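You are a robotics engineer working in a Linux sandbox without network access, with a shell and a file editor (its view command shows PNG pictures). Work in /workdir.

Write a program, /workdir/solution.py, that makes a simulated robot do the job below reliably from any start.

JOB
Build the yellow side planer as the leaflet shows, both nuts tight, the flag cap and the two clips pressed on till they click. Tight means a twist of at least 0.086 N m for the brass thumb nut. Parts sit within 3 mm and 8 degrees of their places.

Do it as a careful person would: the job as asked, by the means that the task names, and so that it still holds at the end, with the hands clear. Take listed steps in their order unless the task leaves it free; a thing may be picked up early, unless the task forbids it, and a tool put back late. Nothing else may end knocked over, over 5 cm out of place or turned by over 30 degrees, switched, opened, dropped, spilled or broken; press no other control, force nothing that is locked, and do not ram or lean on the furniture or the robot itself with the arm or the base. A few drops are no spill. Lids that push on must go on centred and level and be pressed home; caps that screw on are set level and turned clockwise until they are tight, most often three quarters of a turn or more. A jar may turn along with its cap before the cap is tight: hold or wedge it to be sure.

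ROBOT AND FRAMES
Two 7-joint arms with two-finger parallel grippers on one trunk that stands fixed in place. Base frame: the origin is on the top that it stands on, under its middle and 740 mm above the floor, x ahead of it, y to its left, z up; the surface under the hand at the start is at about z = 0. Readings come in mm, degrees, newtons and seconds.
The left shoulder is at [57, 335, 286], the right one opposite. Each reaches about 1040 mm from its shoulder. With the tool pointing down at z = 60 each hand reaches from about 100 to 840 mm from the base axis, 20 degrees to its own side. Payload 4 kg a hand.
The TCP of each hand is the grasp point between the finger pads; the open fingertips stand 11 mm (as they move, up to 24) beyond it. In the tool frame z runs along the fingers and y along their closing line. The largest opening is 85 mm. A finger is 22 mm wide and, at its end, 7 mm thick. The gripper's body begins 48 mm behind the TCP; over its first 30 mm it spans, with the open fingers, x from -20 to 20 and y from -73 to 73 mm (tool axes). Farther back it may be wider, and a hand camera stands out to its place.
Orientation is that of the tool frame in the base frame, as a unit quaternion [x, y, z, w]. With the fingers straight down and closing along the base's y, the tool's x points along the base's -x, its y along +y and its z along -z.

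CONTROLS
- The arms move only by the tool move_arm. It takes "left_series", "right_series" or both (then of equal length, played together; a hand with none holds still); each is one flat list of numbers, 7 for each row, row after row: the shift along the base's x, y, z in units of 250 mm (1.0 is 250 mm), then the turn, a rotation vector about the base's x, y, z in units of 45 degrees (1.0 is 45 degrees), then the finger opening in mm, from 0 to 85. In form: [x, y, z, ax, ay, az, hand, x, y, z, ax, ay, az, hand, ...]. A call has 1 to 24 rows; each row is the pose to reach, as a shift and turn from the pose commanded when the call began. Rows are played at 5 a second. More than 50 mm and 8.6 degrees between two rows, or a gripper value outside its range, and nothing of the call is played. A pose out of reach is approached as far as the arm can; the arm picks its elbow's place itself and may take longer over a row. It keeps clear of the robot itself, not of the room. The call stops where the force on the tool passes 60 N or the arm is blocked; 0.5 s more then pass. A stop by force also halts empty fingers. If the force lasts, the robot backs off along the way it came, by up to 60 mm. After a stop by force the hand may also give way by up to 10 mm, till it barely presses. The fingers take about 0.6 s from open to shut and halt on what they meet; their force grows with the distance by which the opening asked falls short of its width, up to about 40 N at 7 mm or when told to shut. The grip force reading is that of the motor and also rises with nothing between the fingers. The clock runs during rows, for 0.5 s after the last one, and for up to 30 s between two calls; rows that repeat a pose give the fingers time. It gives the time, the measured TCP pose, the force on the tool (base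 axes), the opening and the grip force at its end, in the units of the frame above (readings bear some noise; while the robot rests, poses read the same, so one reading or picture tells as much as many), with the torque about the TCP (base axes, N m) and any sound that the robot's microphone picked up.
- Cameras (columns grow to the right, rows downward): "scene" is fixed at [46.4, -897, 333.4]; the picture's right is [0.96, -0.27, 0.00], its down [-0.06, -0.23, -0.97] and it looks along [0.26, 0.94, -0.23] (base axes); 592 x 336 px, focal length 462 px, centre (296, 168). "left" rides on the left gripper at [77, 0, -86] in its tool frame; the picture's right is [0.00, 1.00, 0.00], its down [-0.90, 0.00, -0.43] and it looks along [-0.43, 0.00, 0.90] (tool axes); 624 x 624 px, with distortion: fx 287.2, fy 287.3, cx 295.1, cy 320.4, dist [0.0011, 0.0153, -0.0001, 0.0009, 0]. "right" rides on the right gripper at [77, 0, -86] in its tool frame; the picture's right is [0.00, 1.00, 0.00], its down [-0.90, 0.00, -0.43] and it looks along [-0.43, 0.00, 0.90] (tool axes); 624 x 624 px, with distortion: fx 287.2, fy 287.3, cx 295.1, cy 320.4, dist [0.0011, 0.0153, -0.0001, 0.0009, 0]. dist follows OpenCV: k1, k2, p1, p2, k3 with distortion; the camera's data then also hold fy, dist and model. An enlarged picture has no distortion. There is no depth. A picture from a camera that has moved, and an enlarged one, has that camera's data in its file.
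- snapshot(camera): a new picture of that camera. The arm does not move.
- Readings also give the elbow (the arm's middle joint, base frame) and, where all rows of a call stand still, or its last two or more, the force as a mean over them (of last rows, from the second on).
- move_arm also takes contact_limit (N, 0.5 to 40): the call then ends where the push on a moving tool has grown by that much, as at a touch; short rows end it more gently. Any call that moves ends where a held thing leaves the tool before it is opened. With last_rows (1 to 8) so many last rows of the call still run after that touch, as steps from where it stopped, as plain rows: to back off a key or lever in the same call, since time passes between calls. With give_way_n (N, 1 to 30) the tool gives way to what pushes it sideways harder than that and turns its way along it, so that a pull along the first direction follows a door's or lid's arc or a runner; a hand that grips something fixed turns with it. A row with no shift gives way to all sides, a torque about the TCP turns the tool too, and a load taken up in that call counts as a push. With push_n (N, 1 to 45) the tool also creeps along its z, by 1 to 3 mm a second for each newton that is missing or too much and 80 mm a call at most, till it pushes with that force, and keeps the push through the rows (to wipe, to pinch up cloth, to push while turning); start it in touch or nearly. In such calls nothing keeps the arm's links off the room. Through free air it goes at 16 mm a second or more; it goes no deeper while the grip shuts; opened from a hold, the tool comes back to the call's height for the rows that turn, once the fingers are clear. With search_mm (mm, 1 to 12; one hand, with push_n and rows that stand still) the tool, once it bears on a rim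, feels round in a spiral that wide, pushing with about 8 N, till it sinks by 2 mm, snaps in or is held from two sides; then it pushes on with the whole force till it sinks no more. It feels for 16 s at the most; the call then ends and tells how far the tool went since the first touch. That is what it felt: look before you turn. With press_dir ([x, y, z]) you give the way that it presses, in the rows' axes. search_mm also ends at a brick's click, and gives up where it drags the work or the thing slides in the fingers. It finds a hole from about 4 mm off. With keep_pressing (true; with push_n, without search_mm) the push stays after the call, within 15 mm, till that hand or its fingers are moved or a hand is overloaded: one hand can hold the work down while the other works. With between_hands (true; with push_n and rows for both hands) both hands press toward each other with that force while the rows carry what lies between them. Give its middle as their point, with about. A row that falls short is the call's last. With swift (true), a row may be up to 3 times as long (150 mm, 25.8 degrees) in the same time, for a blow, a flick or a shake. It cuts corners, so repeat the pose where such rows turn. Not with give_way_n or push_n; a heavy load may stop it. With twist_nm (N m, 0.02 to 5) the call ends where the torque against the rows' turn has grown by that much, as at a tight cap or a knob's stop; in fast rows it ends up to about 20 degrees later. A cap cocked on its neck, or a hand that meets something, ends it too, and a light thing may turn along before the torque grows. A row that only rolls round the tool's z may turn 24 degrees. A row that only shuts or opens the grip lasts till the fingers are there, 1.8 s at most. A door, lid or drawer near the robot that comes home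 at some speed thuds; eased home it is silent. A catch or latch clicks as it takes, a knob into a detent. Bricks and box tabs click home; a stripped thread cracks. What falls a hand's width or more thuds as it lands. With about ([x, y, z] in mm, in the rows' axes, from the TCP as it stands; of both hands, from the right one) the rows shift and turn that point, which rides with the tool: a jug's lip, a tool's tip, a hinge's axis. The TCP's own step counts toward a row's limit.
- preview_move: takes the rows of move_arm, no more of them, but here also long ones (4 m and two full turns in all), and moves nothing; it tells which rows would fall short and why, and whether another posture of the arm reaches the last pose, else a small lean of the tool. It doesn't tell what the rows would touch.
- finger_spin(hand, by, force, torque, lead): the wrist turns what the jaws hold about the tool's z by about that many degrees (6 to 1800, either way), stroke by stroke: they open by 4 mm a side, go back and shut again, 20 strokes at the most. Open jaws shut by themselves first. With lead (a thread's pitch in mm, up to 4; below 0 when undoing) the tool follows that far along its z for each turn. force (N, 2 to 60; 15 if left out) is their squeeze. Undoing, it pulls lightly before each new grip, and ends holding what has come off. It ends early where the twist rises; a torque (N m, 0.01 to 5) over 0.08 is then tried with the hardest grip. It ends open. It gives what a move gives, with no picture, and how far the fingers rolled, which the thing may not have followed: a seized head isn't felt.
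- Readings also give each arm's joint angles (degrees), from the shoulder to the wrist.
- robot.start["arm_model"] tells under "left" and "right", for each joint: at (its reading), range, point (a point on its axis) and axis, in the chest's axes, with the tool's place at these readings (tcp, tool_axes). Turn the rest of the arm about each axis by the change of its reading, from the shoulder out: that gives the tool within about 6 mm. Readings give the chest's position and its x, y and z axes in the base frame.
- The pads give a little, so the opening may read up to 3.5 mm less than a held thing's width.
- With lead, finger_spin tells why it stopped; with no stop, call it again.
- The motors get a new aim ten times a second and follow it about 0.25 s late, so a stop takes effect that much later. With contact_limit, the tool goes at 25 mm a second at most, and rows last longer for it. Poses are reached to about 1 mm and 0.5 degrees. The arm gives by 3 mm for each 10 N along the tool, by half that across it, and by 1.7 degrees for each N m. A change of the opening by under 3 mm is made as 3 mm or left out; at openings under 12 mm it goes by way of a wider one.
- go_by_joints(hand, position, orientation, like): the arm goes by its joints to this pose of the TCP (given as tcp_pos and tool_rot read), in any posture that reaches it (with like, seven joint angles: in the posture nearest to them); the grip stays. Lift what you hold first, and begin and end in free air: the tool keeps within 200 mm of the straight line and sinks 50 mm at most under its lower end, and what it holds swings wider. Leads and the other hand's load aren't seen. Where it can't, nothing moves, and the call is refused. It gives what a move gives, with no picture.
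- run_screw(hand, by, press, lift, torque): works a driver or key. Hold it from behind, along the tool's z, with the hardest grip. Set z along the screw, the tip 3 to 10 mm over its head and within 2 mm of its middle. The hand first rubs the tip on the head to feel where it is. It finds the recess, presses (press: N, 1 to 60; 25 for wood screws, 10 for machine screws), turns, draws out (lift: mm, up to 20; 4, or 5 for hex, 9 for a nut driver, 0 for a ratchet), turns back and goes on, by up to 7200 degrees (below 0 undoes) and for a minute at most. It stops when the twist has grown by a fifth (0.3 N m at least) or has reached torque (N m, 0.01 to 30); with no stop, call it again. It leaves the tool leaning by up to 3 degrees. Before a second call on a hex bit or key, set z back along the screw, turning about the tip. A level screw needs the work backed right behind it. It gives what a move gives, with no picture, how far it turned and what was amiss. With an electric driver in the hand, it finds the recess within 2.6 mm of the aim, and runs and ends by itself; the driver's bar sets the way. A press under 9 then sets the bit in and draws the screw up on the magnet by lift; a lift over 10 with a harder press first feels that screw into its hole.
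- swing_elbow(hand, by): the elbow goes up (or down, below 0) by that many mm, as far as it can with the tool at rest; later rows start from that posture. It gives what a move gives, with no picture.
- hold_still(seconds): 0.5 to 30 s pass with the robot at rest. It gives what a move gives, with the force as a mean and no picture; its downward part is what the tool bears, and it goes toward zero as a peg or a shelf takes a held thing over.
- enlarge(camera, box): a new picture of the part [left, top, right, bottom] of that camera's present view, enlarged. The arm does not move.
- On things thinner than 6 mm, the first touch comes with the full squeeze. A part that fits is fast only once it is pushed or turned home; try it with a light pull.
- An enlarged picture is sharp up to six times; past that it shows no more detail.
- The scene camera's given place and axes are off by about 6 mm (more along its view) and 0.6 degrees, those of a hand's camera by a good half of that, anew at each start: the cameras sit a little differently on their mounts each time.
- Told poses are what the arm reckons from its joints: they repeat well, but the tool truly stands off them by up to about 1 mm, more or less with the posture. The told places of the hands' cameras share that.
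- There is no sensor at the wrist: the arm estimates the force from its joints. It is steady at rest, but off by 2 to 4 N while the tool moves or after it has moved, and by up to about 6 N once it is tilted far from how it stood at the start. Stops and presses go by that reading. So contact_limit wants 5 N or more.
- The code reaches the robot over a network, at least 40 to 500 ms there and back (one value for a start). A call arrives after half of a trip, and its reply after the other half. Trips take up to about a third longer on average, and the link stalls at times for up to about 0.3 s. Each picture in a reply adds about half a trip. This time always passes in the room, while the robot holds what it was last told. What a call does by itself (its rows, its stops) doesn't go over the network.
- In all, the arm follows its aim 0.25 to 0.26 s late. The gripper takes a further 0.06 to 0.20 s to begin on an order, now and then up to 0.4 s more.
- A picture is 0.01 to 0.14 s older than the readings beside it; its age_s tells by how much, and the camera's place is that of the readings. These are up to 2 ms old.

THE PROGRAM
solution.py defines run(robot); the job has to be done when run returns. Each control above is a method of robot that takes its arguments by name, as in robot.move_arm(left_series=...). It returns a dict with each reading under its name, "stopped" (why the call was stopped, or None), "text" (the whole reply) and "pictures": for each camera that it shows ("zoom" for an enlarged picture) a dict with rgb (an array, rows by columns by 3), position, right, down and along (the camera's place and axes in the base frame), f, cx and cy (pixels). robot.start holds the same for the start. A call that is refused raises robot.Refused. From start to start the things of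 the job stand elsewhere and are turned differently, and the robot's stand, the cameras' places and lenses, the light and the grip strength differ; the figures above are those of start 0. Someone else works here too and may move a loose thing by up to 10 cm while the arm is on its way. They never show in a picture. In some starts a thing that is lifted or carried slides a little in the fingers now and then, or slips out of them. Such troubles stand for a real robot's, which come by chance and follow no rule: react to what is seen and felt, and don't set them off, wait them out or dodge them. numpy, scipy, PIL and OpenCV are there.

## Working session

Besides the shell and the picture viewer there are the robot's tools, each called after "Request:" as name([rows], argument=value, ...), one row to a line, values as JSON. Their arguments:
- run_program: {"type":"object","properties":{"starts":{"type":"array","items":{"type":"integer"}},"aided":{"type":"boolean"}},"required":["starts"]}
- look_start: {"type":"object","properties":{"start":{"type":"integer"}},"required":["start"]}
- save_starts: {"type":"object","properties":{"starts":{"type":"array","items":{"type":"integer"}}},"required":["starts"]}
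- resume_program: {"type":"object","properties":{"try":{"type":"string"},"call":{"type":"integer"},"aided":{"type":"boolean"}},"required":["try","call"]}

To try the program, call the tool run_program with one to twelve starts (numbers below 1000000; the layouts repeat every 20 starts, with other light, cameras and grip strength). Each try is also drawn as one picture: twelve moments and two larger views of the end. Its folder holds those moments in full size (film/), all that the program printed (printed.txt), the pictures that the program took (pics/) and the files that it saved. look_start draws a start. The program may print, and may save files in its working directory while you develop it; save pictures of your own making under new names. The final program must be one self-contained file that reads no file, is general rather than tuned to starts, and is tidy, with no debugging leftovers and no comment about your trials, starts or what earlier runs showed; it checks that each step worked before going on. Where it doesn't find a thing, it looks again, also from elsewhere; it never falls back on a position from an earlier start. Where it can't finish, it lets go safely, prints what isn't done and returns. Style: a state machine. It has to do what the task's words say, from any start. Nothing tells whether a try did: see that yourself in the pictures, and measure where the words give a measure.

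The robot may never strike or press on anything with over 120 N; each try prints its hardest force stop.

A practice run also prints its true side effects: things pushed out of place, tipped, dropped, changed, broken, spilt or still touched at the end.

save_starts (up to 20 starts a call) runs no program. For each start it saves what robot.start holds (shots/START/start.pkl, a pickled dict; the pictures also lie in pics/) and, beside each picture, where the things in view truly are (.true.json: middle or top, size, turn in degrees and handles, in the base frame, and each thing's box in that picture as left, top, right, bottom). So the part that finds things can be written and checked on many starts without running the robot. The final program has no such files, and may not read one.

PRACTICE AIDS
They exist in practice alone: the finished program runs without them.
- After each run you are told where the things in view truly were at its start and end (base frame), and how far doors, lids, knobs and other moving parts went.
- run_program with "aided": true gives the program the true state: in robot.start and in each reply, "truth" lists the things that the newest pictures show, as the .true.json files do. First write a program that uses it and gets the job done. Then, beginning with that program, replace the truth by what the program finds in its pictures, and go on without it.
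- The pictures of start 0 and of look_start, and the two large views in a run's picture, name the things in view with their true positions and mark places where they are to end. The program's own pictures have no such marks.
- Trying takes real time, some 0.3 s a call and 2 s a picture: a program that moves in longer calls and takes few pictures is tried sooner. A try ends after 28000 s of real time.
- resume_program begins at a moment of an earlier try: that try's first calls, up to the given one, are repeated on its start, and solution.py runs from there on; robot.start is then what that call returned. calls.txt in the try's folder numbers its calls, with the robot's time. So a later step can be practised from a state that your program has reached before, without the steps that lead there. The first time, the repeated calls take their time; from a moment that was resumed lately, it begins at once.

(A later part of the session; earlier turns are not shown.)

```bash
cd /workdir && wc -l src/*.py && ls dev runs | head -120
```

```text
   203 src/a_geom.py
   130 src/b_parts.py
   242 src/c_fit.py
   225 src/d_arm.py
   153 src/e_kinds.py
   165 src/f_world.py
   339 src/g_plan.py
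   122 src/h_see.py
   249 src/i_eyes.py
   356 src/j_job.py
  2184 total
dev:
base0.py
build.py
data.py
dbg2.py
debug.py
ed.py
exp1.py
exp2.py
exp3.py
exp4.py
exp5.py
exp6.py
exp7.py
exp8.py
exp9.py
explib.py
fromtruth.py
he.pk
hull.pk
lg.sh
lib.py
log.sh
m.py
m_fin.py
m_flag.py
m_foam.py
m_he.py
m_hole.py
m_hull.py
m_ik.py
m_parts.py
m_parts2.py
m_parts3.py
m_room.py
mk_tones.py
mont.py
rect.py
rp.py
sm.py
st.py
t_base.py
t_cal.py
t_carry.py
t_col.py
t_col2.py
t_dark.py
t_foam.py
t_full.py
t_hand.py
t_hole.py
t_kin.py
t_np.py
t_plan.py
t_rec.py
t_seat.py
t_tone.py
t_tones.py
t_why.py
tones.pk
truth.py

runs:
002_start0
003_start0
004_start0
005_start0
006_start0
007_start0
008_start0
009_start0
010_start0
011_start0
012_start21
012_start24
013_start23
013_start25
013_start30
013_start32
013_start35
013_start36
014_start0
014_start21
014_start24
015_start0
016_start0
017_start0
017_start21
017_start24
018_start24
019_start0
019_start21
019_start24
019_start25
020_start25
021_start42
021_start43
021_start46
021_start47
021_start48
021_start49
021_start50
021_start51
021_start52
021_start53
021_start54
021_start55
```

```bash
cd /workdir && cat src/j_job.py
```

```text
# ---------------------------------------------------------------- the job, as a state machine

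class State(enum.Enum):
    FIND_HULL = enum.auto()
    CALIBRATE = enum.auto()
    SURVEY = enum.auto()
    CHOOSE = enum.auto()
    APPROACH = enum.auto()
    GRASP = enum.auto()
    CARRY = enum.auto()
    SET_ASIDE = enum.auto()
    INSERT = enum.auto()
    SCREW = enum.auto()
    PRESS = enum.auto()
    RELEASE = enum.auto()
    INSPECT = enum.auto()
    RECOVER = enum.auto()
    FINISH = enum.auto()
    END = enum.auto()


PATIENCE = 10               # setbacks that one step may have
INSPECTIONS = 3             # at most, before the cover and at the end
TOUCH, FIRM, HARDEST_PRESS = 8.0, 18.0, 52.0        # N
TIGHT = 0.18                # N m
THREAD_PITCH = 0.8
NUT_GRIP = 16.0, 24.0       # the openings with which a nut is held and let go
LOOK_FROM = 55.0            # how far above a grip the hand stops for a close look
NEXT = {"set": State.RELEASE, "screw": State.SCREW, "press": State.PRESS}
RETRIES = [(0, 0), (0, 0), (1.2, 0), (-1.2, 0), (0, 1.2), (0, -1.2), (2.4, 0), (-2.4, 0)]


class Job:
    """Each state is the method of its name, and returns the next state."""

    def __init__(self, robot):
        self.link = Link(robot)
        self.arms = [Arm(self.link, name) for name in ("left", "right")]
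        self.world = World()
        self.planner = Planner(self.world, self.arms)
        self.router = Planner(self.world, self.arms, slack=1)
        self.crew = Crew(self.planner)
        self.eyes = Eyes(self.crew)
        self.calibrated = False
        self.plan = None
        self.held = None            # the held part's pose in the tool's frame
        self.seat = None            # where it is going, as the working arm tells it
        self.barred = []
        self.inspections = collections.Counter()
        self.setbacks = collections.Counter()

    def run(self, state=State.FIND_HULL):
        while state is not State.END:
            try:
                state = getattr(self, state.name.lower())()
            except Setback as setback:
                print(f"{state.name}: {setback}")
                state = State.RECOVER if self.patient() else State.FINISH

    def patient(self):
        """Counts a setback against the present step, and tells whether to go on with it."""
        step = next(iter(self.world.todo), None)
        self.setbacks[step] += 1
        return self.setbacks[step] <= PATIENCE

    def find_hull(self):
        self.world.set_board(levelled(self.eyes.find_hull()))
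        return State.CALIBRATE

    def calibrate(self):
        hulls = [self.eyes.calibrate(arm) for arm in self.arms]
        self.world.set_board(raised(hulls[1], BOARD_TOP - hulls[1][2, 3]))
        for arm, hull in zip(self.arms, hulls):
            arm.offset = self.world.board[:3, 3] - hull[:3, 3]
            arm.aim = shift(*arm.offset) @ arm.aim
        self.calibrated = True
        return State.SURVEY

    def survey(self):
        self.eyes.survey()
        return State.CHOOSE

    def choose(self):
        world = self.world
        for step, thing in itertools.product(world.todo, list(world.loose)):
            if step.kind is world.todo[0].kind and step.way == "set" and thing in world.loose and world.is_on(step, thing):
                world.loose.remove(thing)
                world.build_in(step, world.seat(step, thing.pose))
        step = next(iter(world.todo), None)
        if (step is None or step.kind is COVER) and self.inspections[step] < INSPECTIONS:
            return State.INSPECT
        if step is None:
            return State.FINISH
        things = [thing for thing in world.loose if thing.kind is step.kind]
        if not things:
            world.loose = []
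            raise Setback(f"no {step.kind.name} is to be seen")
        self.plan = self.planner.choose(things, step, self.barred)
        if self.plan is None:
            self.barred = []
            self.eyes.doubts += things
            raise Setback(f"the {step.kind.name} lies where no hand can take it")
        return State.APPROACH

    def approach(self):
        plan, world = self.plan, self.world
        arm, thing = plan.arm, plan.thing
        pick = thing.pose @ plan.grip.taking
        self.barred.append((arm, pick))
        if np.linalg.norm(step_between(arm.aim, raised(pick, LOOK_FROM))) > 25:
            self.crew.travel(arm, pick, plan.joints)
        arm.opening = plan.opening
        arm.move(raised(pick, LOOK_FROM), raised(pick, LOOK_FROM))
        seen = self.eyes.confirm(arm, thing)
        if seen is None:
            self.eyes.doubts.append(thing)
            raise Setback(f"the {thing.kind.name} is not where it was seen")
        self.barred.pop()
        plan.thing = world.loose[world.loose.index(thing)] = seen
        change = np.linalg.norm(step_between(pick, plan.thing.pose @ plan.grip.taking))
        if change < 9 and self.planner.pick_cost(plan.thing, plan.grip)[0] < np.inf:
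            return State.GRASP
        return State.CHOOSE if self.patient() else State.FINISH

    def grasp(self):
        plan, world = self.plan, self.world
        arm, thing, grip = plan.arm, plan.thing, plan.grip
        pick = thing.pose @ grip.taking
        self.barred.append((arm, pick))
        arm.opening = opening = self.planner.pick_cost(thing, grip)[1]
        arm.move(raised(pick, LOOK_FROM - 10))
        if arm.feel(pick, TOUCH + 2, step=5) and arm.tool[2, 3] > pick[2, 3] + 2:
            raise Setback(f"the fingers met something on their way down to the {thing.kind.name}")
        miss = (inv(arm.tool) @ pick)[:3, 3] * (1, 0, 1)
        arm.set_opening(grip.width - thing.kind.squeeze)
        if not self.holding():
            arm.set_opening(opening)
            self.eyes.doubts.append(thing)
            raise Setback(f"the fingers did not shut on the {thing.kind.name}")
        world.loose.remove(thing)
        self.held = shift(*miss) @ inv(grip.tool)
        if plan.goal.step and world.is_on(plan.goal.step, thing):
            self.seat = shift(*thing.pose[:2, 3] - plan.goal.pose[:2, 3]) @ plan.goal.pose
            return NEXT[plan.goal.step.way]
        arm.move(raised(arm.aim, LIFT), step=8)
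        return State.CARRY

    def holding(self):
        arm, width = self.plan.arm, self.plan.grip.width
        return 0.72 * width < arm.width < width + 4 and arm.reading("finger_force") > 0.9

    def look_in_hand(self):
        """Measures the held part's pose; returns the grip as it really is."""
        plan = self.plan
        if not self.holding():
            raise Setback(f"the {plan.thing.kind.name} has slipped out of the fingers")
        fit = self.eyes.in_hand(plan.arm, plan.thing.kind, self.held)
        if fit.support > 0.5:
            self.held = fit.pose
        return Grip(inv(self.held), inv(self.held), plan.grip.width)

    def carry(self):
        plan = self.plan
        arm, grip = plan.arm, self.look_in_hand()
        for goal in self.router.goals_for(plan, grip):
            way = self.router.carriage(arm, arm.joints, arm.aim, plan.thing, grip, goal)
            if way:
                plan.goal = goal
                arm.follow(way)
                return State.INSERT if goal.step else State.SET_ASIDE
        self.put_down()
        raise Setback(f"the {plan.thing.kind.name} can be set nowhere as it is held")

    def put_down(self):
        """Lowers what is held onto whatever is under it, and lets go."""
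        arm = self.plan.arm
        lowest = self.plan.thing.kind.shape.lowest(arm.tool @ self.held)
        arm.feel(raised(arm.aim, -max(1.0, lowest)), TOUCH - 2, step=5)
        self.let_go()

    def let_go(self):
        arm = self.plan.arm
        arm.set_opening(self.plan.grip.width + 8)
        self.held = None
        arm.move(raised(arm.aim, LOOK_FROM - 10), step=15)

    def set_aside(self):
        plan = self.plan
        grip = self.look_in_hand()
        place, early = plan.goal.pose @ grip.tool, self.router.place_cost(plan.thing, grip, plan.goal)[1]
        plan.arm.move(raised(place, early + 6), step=8)
        plan.arm.feel(raised(place, early or -plan.thing.kind.overshoot), TOUCH - 2)
        self.let_go()
        self.world.loose.append(Thing(plan.thing.kind, plan.goal.pose))
        return State.CHOOSE if self.patient() else State.FINISH

    def insert(self):
        plan, world = self.plan, self.world
        arm, kind, step = plan.arm, plan.thing.kind, plan.goal.step
        for offset in RETRIES:
            hull = self.look_at_base()
            grip = self.look_in_hand()
            plan.goal.pose = world.seat(step, plan.goal.pose)
            self.seat = hull @ inv(world.hull.pose) @ plan.goal.pose
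            cost, early = self.router.place_cost(plan.thing, grip, plan.goal)
            if cost == np.inf:
                break
            place = self.seat @ grip.tool
            across = place[:3, 1] * (1, 1, 0)
            place = shift(*offset[0] * np.cross(across, EZ) + offset[1] * across) @ place
            arm.move(raised(place, kind.engages + HOVER), raised(place, kind.engages + 4), step=8)
            if self.lower(raised(place, early or -kind.overshoot), early):
                return NEXT[step.way]
            arm.move(raised(arm.aim, place[2, 3] - arm.aim[2, 3] + kind.engages + HOVER), step=8)
        print(f"INSERT: the {kind.name} did not go on; it is taken anew")
        plan.goal = Goal(plan.thing.pose)
        return State.CARRY if self.patient() else State.FINISH

    def lower(self, goal, early):
        """Lowers the held part gently, then firmly, then feeling round. Tells whether it has found its seat."""
        arm, kind, step = self.plan.arm, self.plan.thing.kind, self.plan.goal.step
        centred = np.hypot(*apply(inv(self.held), (0, 0, fingertip(arm.width) - 5))[:2]) < 12
        enough = max(step.leeway, kind.drops + 1.2)
        arm.feel(goal, TOUCH)
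        height = self.height()
        if height > step.leeway + early and not kind.soft and (centred or height < kind.engages - 4):
            arm.feel(goal, FIRM if centred else 0.75 * FIRM)
            height = self.height()
        if height > enough and centred and not kind.soft:
            arm.search()
            height = self.height()
        return height <= enough

    def height(self):
        """How far above its seat the held part is seen; infinite if it is askew."""
        self.look_in_hand()
        T = self.plan.arm.tool @ self.held
        return self.plan.thing.kind.height(T, self.seat) if np.linalg.norm(step_between(self.seat, T)[3:]) < 6 else np.inf

    def look_at_base(self):
        """The hull's pose as the working arm tells it. A held cover hides the hull, and is taken aside for that."""
        arm, kind = self.plan.arm, self.plan.thing.kind
        hover = arm.aim
        if kind is COVER:
            arm.move(raised(hover, 30), shift(90, 0, 30) @ hover)
        hull = self.eyes.base(arm, [(kind.shape, arm.tool @ self.held)])
        if kind is COVER:
            arm.move(raised(hover, 30), hover)
        return hull

    def screw(self):
        arm = self.plan.arm
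        shut, wide = NUT_GRIP
        left = (arm.tool @ self.held)[2, 3] - self.seat[2, 3]
        lowest = pose(swing(arm.aim[:3, 2], -EZ) @ arm.aim[:3, :3], self.seat[:3, 3] + EZ * (1.8 + fingertip(shut)))

        def at(roll, strokes):
            return raised(lowest, max(0.0, left - THREAD_PITCH * strokes / 5)) @ turn(EZ, roll)

        axis = shift(*(arm.tool @ self.held)[:3, 3])
        arm.play([axis @ turn(-EZ, roll) @ inv(axis) @ arm.aim for roll in np.linspace(0, STROKE, 5)[1:]], [shut] * 4)
        arm.set_opening(wide)
        self.held = None
        arm.move(at(STROKE, 0))
        rolls = np.array([1, -1, -3, -3, -1, 1, 3, 3]) * STROKE / 3
        count = int(np.clip(left / THREAD_PITCH * 180 / STROKE - 8, 0, 30))
        if count and arm.play([at(roll, k) for k in range(count) for roll in rolls], ([wide] * 3 + [shut] * 4 + [wide]) * count)["stopped"]:
            raise Setback("the hand met something as it turned the nut")
        tight = 0
        for k in range(count, count + 30):
            arm.opening = wide
            arm.move(at(-STROKE, k))
            reply = self.link.call("finger_spin", hand=arm.name, by=2 * STROKE, force=15, torque=TIGHT, lead=THREAD_PITCH)
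            arm.aim, arm.opening = arm.tool, arm.width
            if "nothing" in str(reply["stopped"]):
                break
            tight = tight + 1 if "twist" in str(reply["stopped"]) else 0
            if tight == 2:
                return State.RELEASE
        raise Setback("the nut did not get tight")

    def press(self):
        arm, snaps = self.plan.arm, self.link.snaps
        start, resting = arm.aim, arm.reading("ft_force")[2]
        for depth in np.arange(2.5, 36, 2.5):
            stopped = arm.play([raised(start, 1.2 - depth)] + [raised(start, -depth)] * 2)["stopped"]
            if stopped or self.link.snaps > snaps or arm.reading("ft_force")[2] - resting > HARDEST_PRESS:
                break
        arm.play(line(arm.aim, raised(start, arm.tool[2, 3] - start[2, 3] - 1), 5, 5))
        if self.link.snaps > snaps or arm.feel(raised(arm.aim, self.plan.goal.engages + HOVER), TOUCH):
            return State.RELEASE
        print(f"PRESS: the {self.plan.thing.kind.name} did not click")
        return State.INSERT if self.patient() else State.FINISH

    def release(self):
        plan, world = self.plan, self.world
        arm, step = plan.arm, plan.goal.step
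        self.let_go()
        if step.way != "set":
            self.seat = self.eyes.base(arm, [(step.kind.shape, self.seat)]) @ inv(world.hull.pose) @ world.seat(step, self.seat)
        if not self.eyes.at_seat(arm, step.kind, self.seat):
            raise Setback(f"the {step.kind.name} is not on its seat")
        world.build_in(step, world.seat(step, self.seat))
        self.barred = []
        return State.CHOOSE

    def inspect(self):
        """Looks over what the cover is about to hide or, at the end, over the parts on top."""
        world, arm = self.world, self.plan.arm
        stage = next(iter(world.todo), None)
        self.inspections[stage] += 1
        if not self.crew.hover(arm, looking_down(*world.hull.pose[:2, 3], 190)):
            raise Setback(f"the {arm.name} arm does not reach over the hull")
        hull = self.eyes.base(arm)
        amiss = [step for step, seat in world.seats.items() if (stage or step.way == "press")
                 and not self.eyes.at_seat(arm, step.kind, hull @ seat, world.built[step])]
        for step in amiss:
            world.take_out(step)
        if amiss:
            raise Setback("no longer on its seat: " + ", ".join(step.kind.name for step in amiss))
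        self.inspections[stage] = INSPECTIONS
        return State.CHOOSE

    def recover(self):
        for arm in self.arms:
            arm.aim = arm.tool
        if self.held is not None and self.holding():
            self.plan.arm.move(raised(self.plan.arm.aim, LIFT), step=8)
            return State.CARRY
        self.unhand()
        return State.SURVEY if self.calibrated else State.FIND_HULL

    def unhand(self):
        """Opens fingers that are shut on nothing, or on something that they do not carry."""
        self.held = None
        if self.plan and self.plan.arm.opening < self.plan.grip.width:
            self.plan.arm.set_opening(max(self.plan.arm.width, self.plan.grip.width) + 8)

    def finish(self):
        with contextlib.suppress(Setback):
            if self.held is not None and self.holding():
                self.put_down()
        with contextlib.suppress(Setback):
            self.unhand()
        for arm in self.arms:
            with contextlib.suppress(Setback):
                self.crew.park(arm)
        todo = [step.kind.name for step in self.world.todo]
        print("Not done: " + ", ".join(todo) if todo else "The planer is built.")
        return State.END


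def run(robot):
    Job(robot).run()
```

```bash
cd /workdir && cat src/d_arm.py src/e_kinds.py
```

```text
# ---------------------------------------------------------------- the arms

class Setback(Exception):
    """A move did not go as planned; the step has to be taken up anew."""


class Refusal(Setback):
    """The robot did not take a call."""


class Chain:
    """An arm's kinematics."""

    SWIVELS = (0, -35, 35, -70, 70)

    def __init__(self, model, chest):
        self.limits = np.array(model["range"])
        self.axes, self.points = unit(model["axis"]), np.array(model["point"]) + chest
        self.home = pose(np.array(model["tool_axes"]).T, np.array(model["tcp"]) + chest)
        self.home, self.points, self.axes = self.forward(-np.array(model["at"]))
        self.signs = np.sign(self.axes.sum(axis=1))
        self.shoulder = np.r_[self.points[0, :2], self.points[1, 2]]
        self.wrist = apply(inv(self.home), self.points[5])

    def forward(self, joints):
        """The tool's pose, and a point on each joint's axis with its direction."""
        rot, at, points, axes = np.eye(3), np.zeros(3), np.empty((7, 3)), np.empty((7, 3))
        for k, (point, axis) in enumerate(zip(self.points, self.axes)):
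            points[k], axes[k] = rot @ point + at, rot @ axis
            rot = rot @ rotation(axis * joints[k])
            at = points[k] - rot @ point
        return pose(rot, at) @ self.home, points, axes

    def follow(self, joints, goal, rounds=2):
        """The joints after a short step to the goal, made with the least joint motion."""
        for _ in range(rounds):
            tool, points, axes = self.forward(joints)
            slope = np.r_[np.radians(np.cross(axes, tool[:3, 3] - points)).T, axes.T]
            joints = joints + slope.T @ np.linalg.solve(slope @ slope.T + 1e-4 * np.eye(6), step_between(tool, goal))
        return joints

    def spare(self, joints):
        return np.minimum(joints - self.limits[:, 0], self.limits[:, 1] - joints)

    def strain(self, joints):
        """Grows toward the joints' limits, and is infinite close to them."""
        spare = self.spare(joints)
        if spare.min() < 3.0:
            return np.inf
        return float(np.sum(np.clip(1 - spare / (30, 20, 30, 12, 40, 15, 25), 0, 1) ** 2)
                     + 0.3 * (joints[2] / 70) ** 2 + 0.3 * (joints[4] / 90) ** 2)

    def postures(self, goal):
        """Rough joint angles that reach the goal with the elbow up, the easiest first."""
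        upper, fore = np.diff(self.points[[1, 3, 5], 2])
        x, y, z = apply(goal, self.wrist) - self.shoulder
        bend = (x * x + y * y + z * z - upper ** 2 - fore ** 2) / (2 * upper * fore)
        found = []
        for swivel in np.radians(self.SWIVELS) if abs(bend) < 0.95 else ():
            out = fore * np.sqrt(1 - bend ** 2)
            if x * x + y * y <= (out * np.sin(swivel)) ** 2:
                continue
            ahead = np.sqrt(x * x + y * y - (out * np.sin(swivel)) ** 2)
            arm = np.degrees([np.arctan2(y, x) - np.arctan2(out * np.sin(swivel), ahead),
                              np.arctan2(ahead, z) - np.arctan2(out * np.cos(swivel), upper + fore * bend),
                              swivel, np.arccos(bend)])
            rest = functools.reduce(np.matmul, [rotation(axis * a) for axis, a in zip((EZ, EY, EZ, EY), arm)]).T
            rest = rest @ goal[:3, :3] @ self.home[:3, :3].T
            for s in (1, -1):
                wrist = np.degrees([np.arctan2(s * rest[1, 2], s * rest[0, 2]), s * np.arccos(np.clip(rest[2, 2], -1, 1)),
                                    np.arctan2(s * rest[2, 1], -s * rest[2, 0])])
                joints = np.r_[arm, wrist] * self.signs
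                found.append((self.strain(joints), joints))
        return sorted((entry for entry in found if entry[0] < np.inf), key=lambda entry: entry[0])

    def bones(self, joints):
        """Centres of balls that fill the arm: six for the upper arm, then the forearm and the wrist."""
        tool, points, _ = self.forward(joints)
        return np.vstack([np.linspace(points[1], points[3], 6), np.linspace(points[3], points[5], 6)[1:],
                          np.linspace(points[5], apply(tool, (0, 0, -170)), 4)[1:]])


def line(start, goal, step, turn_step):
    """Poses from the start (left out) to the goal."""
    change = step_between(start, goal)
    count = int(max(np.linalg.norm(change[:3]) / step, np.linalg.norm(change[3:]) / turn_step) + 0.999) or 1
    return [nudged(start, change * k / count) for k in range(1, count + 1)]


class Link:
    """The robot, its newest readings, and how many snaps it has heard."""

    def __init__(self, robot):
        self.robot = robot
        self.readings = robot.start
        self.snaps = 0

    def call(self, control, **arguments):
        try:
            reply = getattr(self.robot, control)(**arguments)
        except self.robot.Refused as refusal:
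            raise Refusal(f"{control} was refused: {refusal}") from refusal
        if "left_tcp_pos" in reply:
            self.readings = reply
        self.snaps += any(sound in str(reply.get("heard")) for sound in ("snap", "click"))
        return reply


class Arm:
    """One arm with its hand and camera. Poses are in the frame that both arms share."""

    PITCH = np.radians(25.5)
    NOMINAL_MOUNT = pose(np.c_[EY, (-np.cos(PITCH), 0, -np.sin(PITCH)), (-np.sin(PITCH), 0, np.cos(PITCH))], (77, 0, -86))

    def __init__(self, link, name):
        start = link.robot.start
        self.link = link
        self.name = name
        self.chain = Chain(start["arm_model"][name], np.array(start["chest position"]))
        self.lens = start["pictures"][name]
        self.mount = self.NOMINAL_MOUNT
        self.wood = USUAL_WOOD              # how its camera shows the board
        self.offset = np.zeros(3)           # from what this arm tells to the shared frame
        self.aim = self.tool                # the pose last commanded
        self.opening = min(85.0, self.width)

    def reading(self, what):
        return np.array(self.link.readings[f"{self.name}_{what}"], float)

    @property
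    def tool(self):
        return pose(Rotation.from_quat(self.reading("tool_rot")).as_matrix(), self.reading("tcp_pos") + self.offset)

    @property
    def joints(self):
        return self.reading("joint angles")

    @property
    def width(self):
        return float(self.reading("grip_width"))

    def play(self, poses, openings=None, **options):
        """Runs through the poses, one for each row. Returns the last reply; a stop ends the run."""
        openings = [self.opening] * len(poses) if openings is None else openings
        for first in range(0, len(poses), 24):
            chunk, widths = poses[first:first + 24], openings[first:first + 24]
            rows = [np.r_[step_between(self.aim, goal) / (250, 250, 250, 45, 45, 45), width] for goal, width in zip(chunk, widths)]
            reply = self.link.call("move_arm", **{f"{self.name}_series": np.ravel(rows).tolist()}, **options)
            self.aim, self.opening = chunk[-1], widths[-1]
            if reply["stopped"] or options.keys() & {"push_n", "give_way_n"} or "out of reach" in reply["text"]:
                self.aim = self.tool
            if reply["stopped"]:
                break
        return reply

    def move(self, *goals, step=30.0):
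        """Goes through the goals in straight lines, in free air."""
        poses = [self.aim]
        for goal in goals:
            poses += line(poses[-1], goal, step, 6.0)
        self.follow(poses[1:])

    def follow(self, poses):
        """Runs through the poses, in free air."""
        self.arrived(poses[-1], self.play(poses))

    def feel(self, goal, force, step=3.0):
        """Goes straight toward the goal till it meets that force. Tells whether it did."""
        start, change = self.aim, step_between(self.aim, goal)
        reply = self.play(line(start, goal, step, 2.0), contact_limit=force)
        if "on the row's line" in reply["text"]:
            self.aim = nudged(start, change * (step_between(start, self.tool)[:3] @ change[:3]) / (change[:3] @ change[:3]))
        return bool(reply["stopped"])

    def search(self):
        """Feels round, from a rim that a held part bears on, till the part sinks."""
        if not self.play([self.aim], push_n=12, search_mm=4, press_dir=[0, 0, -1])["stopped"]:
            self.go_by_joints(self.tool, self.joints)       # takes the load off

    def set_opening(self, opening):
        self.play([self.aim], [float(np.clip(opening, 0, 85))])

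    def go_by_joints(self, goal, joints):
        """Goes to the goal in that posture. Where that is refused it goes by halves, and may end close by."""
        share = 1.0
        for _ in range(14):
            between = self.joints + share * (joints - self.joints)
            tool = goal if share == 1 else self.chain.forward(between)[0]
            try:
                reply = self.link.call("go_by_joints", hand=self.name, position=(tool[:3, 3] - self.offset).tolist(),
                                       orientation=Rotation.from_matrix(tool[:3, :3]).as_quat().tolist(), like=between.tolist())
            except Refusal:
                if np.abs(joints - self.joints).max() < 12:
                    return
                share /= 2
                continue
            self.arrived(tool, reply)
            if share == 1:
                return
            share = 1.0
        raise Setback(f"the {self.name} arm finds no way")

    def arrived(self, goal, reply):
        miss = step_between(self.tool, goal)
        if reply["stopped"] or np.linalg.norm(miss[:3]) > 6 or np.linalg.norm(miss[3:]) > 3:
            self.aim = self.tool
            raise Setback(f"the {self.name} arm was stopped: {reply['stopped'] or 'it fell short'}")
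        self.aim = goal

    def look(self, points=None, border=6.0):
        """A view that takes in the points with a border (mm), or all that the camera sees."""
        size = self.lens["rgb"].shape[0]
        middle, half = np.full(2, size / 2), size / 2
        if points is not None:
            pixels, depth = View(self.lens, self.tool @ self.mount).project(points)
            low, high = np.clip([pixels.min(axis=0), pixels.max(axis=0)], 0, size)
            half = np.clip((high - low).max() / 2 + border * self.lens["f"] / np.median(depth), size / 12, size / 2)
            middle = np.clip((low + high) / 2, half, size - half)
        window = [int(round(v)) for v in np.r_[middle - half, middle + half]]
        picture = self.link.call("enlarge", camera=self.name, box=window)["pictures"]["zoom"]
        u, _, vt = np.linalg.svd(np.c_[picture["right"], picture["down"], picture["along"]])
        tool = pose(u @ vt @ self.NOMINAL_MOUNT[:3, :3].T, self.tool[:3, 3])
        return View(picture, tool @ self.mount, [(hand_shape(round(self.width, 1)), tool)], tool, self.wood)


# ---------------------------------------------------------------- how each kind of part lies, is held and goes on

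UPRIGHT, ON_SIDE, UPSIDE_DOWN = np.eye(4), turn(EY, 90), turn(EY, 180)
ROUND = 24
ALL_ROUND, ACROSS_X, ACROSS_Y = range(0, 360, 360 // ROUND), (90, 270), (0, 180)
TILTS = [base + tilt for base in (0, 90, 180, 270) for tilt in (-30, -20, -10, 0, 10, 20, 30, 37, 45, 53)]
ASIDES = (0, -5, 5)


@dataclass(eq=False)
class Pinch:
    """A place at which to hold a part. With no yaw and no tilt the tool points down its z and closes along its y."""
    place: np.ndarray
    yaws: tuple
    width: float
    insets: tuple           # how far behind the fingertips the place may lie, the best first
    tilts: tuple = tuple(TILTS)
    asides: tuple = (0,)    # how far off the pads' middle line it may lie
    cost: float = 0.0


@dataclass(eq=False)
class Grip:
    tool: np.ndarray        # the tool's pose in the part's frame, once the part is held
    taking: np.ndarray      # and while the fingers shut: they turn the part by the difference
    width: float
    cost: float = 0.0


@dataclass(eq=False)
class Kind:
    name: str
    shape: Shape
    colour: str
    pinches: list
    rests: list                     # the turns in which it lies on a top, the usual one first
    symmetry: int = 1               # in how many turns about its z it looks the same
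    engages: float = 10.0           # how far above its seat it meets what guides it
    drops: float = 0.0              # from how far above its seat it may be let go
    overshoot: float = 2.5          # how far past its seat it is aimed, to be sure of a touch
    squeeze: float = 85.0           # by how much the opening asked falls short of its width
    steepest: float = 62.0          # how far the tool may lean as it is set in place
    painted: Shape = None           # the part of it that has its colour
    balance: np.ndarray = None      # its centre of weight

    def __post_init__(self):
        self.painted = self.painted or self.shape
        self.balance = self.shape.skin().mean(axis=0) if self.balance is None else self.balance

    @property
    def soft(self):
        return self.squeeze < 10

    def height(self, T, seat):
        """How far the part at that pose is above its seat; a raised corner of its body counts, too."""
        corners = self.shape.solids[0].corners
        return max(T[2, 3] - seat[2, 3], (apply(T, corners) - apply(seat, corners))[:, 2].max() - 1)

    def grips(self, T, cramped=False):
        """The grips from above for the part at that pose; for a cramped place also skew ones, and at the pads' edges."""
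        skews = [(0, 0, 0), (18, 0, 0), (-18, 0, 0), (0, 0, 20), (0, 0, -20)] if cramped else [(0, 0, 0)]
        for pinch in self.pinches:
            for yaw, tilt, skew in itertools.product(pinch.yaws, pinch.tilts, skews):
                if skew[2] and pinch.yaws is ALL_ROUND and abs(T[2, 2]) > 0.9:
                    continue
                square = pinch.place @ turn(EZ, yaw) @ turn(EY, 180 + tilt)
                skewed = square @ pose(rotation(skew))
                up = T[2, :3] @ skewed[:3, :3]
                if up[0] < -0.45 or abs(up[1]) > 0.45 or up[2] > -0.57:
                    continue
                for inset, aside in itertools.product(pinch.insets, ASIDES + (-8, 8) if cramped else pinch.asides):
                    back = shift(aside, 0, inset - fingertip(pinch.width - 2))
                    cost = pinch.cost + (abs(inset - pinch.insets[0]) + abs(aside)) / 8 + any(skew)
                    yield Grip(square @ back, skewed @ back, pinch.width, cost)


def foam_kind(name, length):
    places, tilts = (0, -10, 10) if length < 60 else (0,), TILTS[1:8]
    pinches = [Pinch(shift(0, y, 14), ACROSS_X, 49, (3, 6, 9), tilts, cost=abs(y) / 25) for y in places]
    if length < 60:
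        pinches += [Pinch(shift(x, 0, 14), ACROSS_Y, 49, (3, 6, 9), tilts, cost=abs(x) / 25) for x in places]
    else:
        pinches += [Pinch(shift(0, y, 14), ACROSS_X, 49, (6, 9), tilts, cost=2.5) for y in (-25, 25)]
    return Kind(name, foam_shape(length), "white", pinches, [UPRIGHT], 4 if length < 60 else 2, drops=6, overshoot=0, squeeze=6,
                painted=Shape([box((-24, 24), (0.5 - length / 2, length / 2 - 0.5), (17, 18))]))


def bracket_kind(name, post, height):
    place = shift(0, post, min(height - 8, 30))
    return Kind(name, bracket_shape(post, height), "black",
                [Pinch(place, ACROSS_X, 12, (7, 4)), Pinch(place, ACROSS_Y, 12, (7, 4), cost=1.0)],
                [UPRIGHT, ON_SIDE, turn(EY, -90), turn(EX, -90)], engages=16, drops=2, steepest=35)


def endwise(length, insets):
    return Pinch(shift(z=length / 2) @ turn(EX, 90), ACROSS_Y, length, insets, cost=2.0)


def clip_kind(colour):
    pinches = [Pinch(shift(z=16), ACROSS_Y, 15, (4, 2, 7)), Pinch(shift(z=26), ACROSS_X, 14, (4, 2, 7), cost=0.7),
               Pinch(shift(z=21), ACROSS_Y, 14.6, (4, 2), cost=1.0), Pinch(shift(z=7), ACROSS_Y, 16, (4, 2), cost=1.5),
               Pinch(shift(z=28), ACROSS_X, 14, (12,), (0,)), endwise(42, (4, 2))]
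    return Kind(f"{colour} clip", clip_shape(), colour, pinches, [ON_SIDE, UPRIGHT, turn(EX, 90)], 2, engages=9.5)


SLUG = Kind("slug", slug_shape(), "grey",
            [Pinch(shift(z=14), ALL_ROUND, 15, (3, 6), asides=ASIDES), Pinch(shift(z=9), ALL_ROUND, 15, (5, 3), cost=0.5),
             endwise(18, (4, 2))], [UPRIGHT, ON_SIDE], ROUND, drops=6)
LONG_FOAM, SHORT_FOAM = foam_kind("long foam float", 114), foam_kind("short foam float", 49)
COVER = Kind("cover", cover_shape(), "yellow", [Pinch(shift(-30, -8, 21), ACROSS_X, 10, (6,), (0, 15))], [UPRIGHT],
             engages=29, drops=18, steepest=20)
TOW_ARM, TAIL_BRACKET = bracket_kind("tow arm", 38, 49.5), bracket_kind("tail bracket", 36, 21.2)
NUT = Kind("thumb nut", nut_shape(), "brass", [Pinch(shift(z=7), ALL_ROUND, 17.5, (4.5, 2.5), asides=ASIDES), endwise(12.5, (5, 3))],
           [UPRIGHT, UPSIDE_DOWN, ON_SIDE], ROUND, steepest=3)
FLAG = Kind("flag", flag_shape(), "orange", [Pinch(shift(z=5), ACROSS_Y, 16, (3.5, 2), range(-15, 31, 15))], [UPRIGHT],
            engages=18, drops=3, steepest=20, painted=Shape(flag_shape().solids[2:]), balance=np.array([20, -1, 3]))
CAP = Kind("flag cap", cap_shape(), "black", [Pinch(shift(z=5.5), ALL_ROUND, 13.5, (4, 2), asides=ASIDES), endwise(12, (4, 2))],
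           [UPRIGHT, UPSIDE_DOWN, ON_SIDE], ROUND, steepest=20)
RED_CLIP, BLUE_CLIP = clip_kind("red"), clip_kind("blue")
HULL = Kind("hull", hull_shape(), "yellow", [], [UPRIGHT])
PARTS = [COVER, LONG_FOAM, SHORT_FOAM, FLAG, RED_CLIP, BLUE_CLIP, NUT, TOW_ARM, TAIL_BRACKET, SLUG, CAP]

DECK = 26.6                         # the cover's top, in the hull's frame
POCKET_FLOOR = HALF_THICKNESS - POCKET_DEPTH
IN_JIG = {HULL: footed(HULL.shape, 0), COVER: footed(COVER.shape, HALF_THICKNESS - DECK)}


@dataclass(eq=False)
class Step:
    kind: Kind
    seat: np.ndarray        # in the hull's frame
    way: str = "set"        # "set", "screw" or "press"

    @property
    def leeway(self):
        """A part that gets this close above its seat has found it."""
        return {"set": 2.8, "screw": 7.6, "press": 5.0}[self.way]


STEPS = [Step(SLUG, shift(x, y, POCKET_FLOOR + 1)) for x, y in SLUG_HOLES] + [
    Step(LONG_FOAM, shift(13, np.mean(POCKETS[0]), POCKET_FLOOR)),
    Step(SHORT_FOAM, shift(13, np.mean(POCKETS[1]), POCKET_FLOOR)),
    Step(COVER, shift(z=DECK - HALF_THICKNESS)),
    Step(TOW_ARM, shift(*STUDS[0], DECK)),
    Step(TAIL_BRACKET, shift(*STUDS[1], DECK)),
    Step(NUT, shift(*STUDS[0], DECK + 6), "screw"),
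    Step(NUT, shift(*STUDS[1], DECK + 6), "screw"),
    Step(FLAG, shift(*PIVOT, DECK)),
    Step(CAP, shift(*PIVOT, DECK + 9.3), "press"),
    Step(RED_CLIP, shift(STUDS[0][0], STUDS[0][1] + 38, DECK + 49.5), "press"),
    Step(BLUE_CLIP, shift(STUDS[1][0], STUDS[1][1] + 36, DECK + 21.2), "press")]
```

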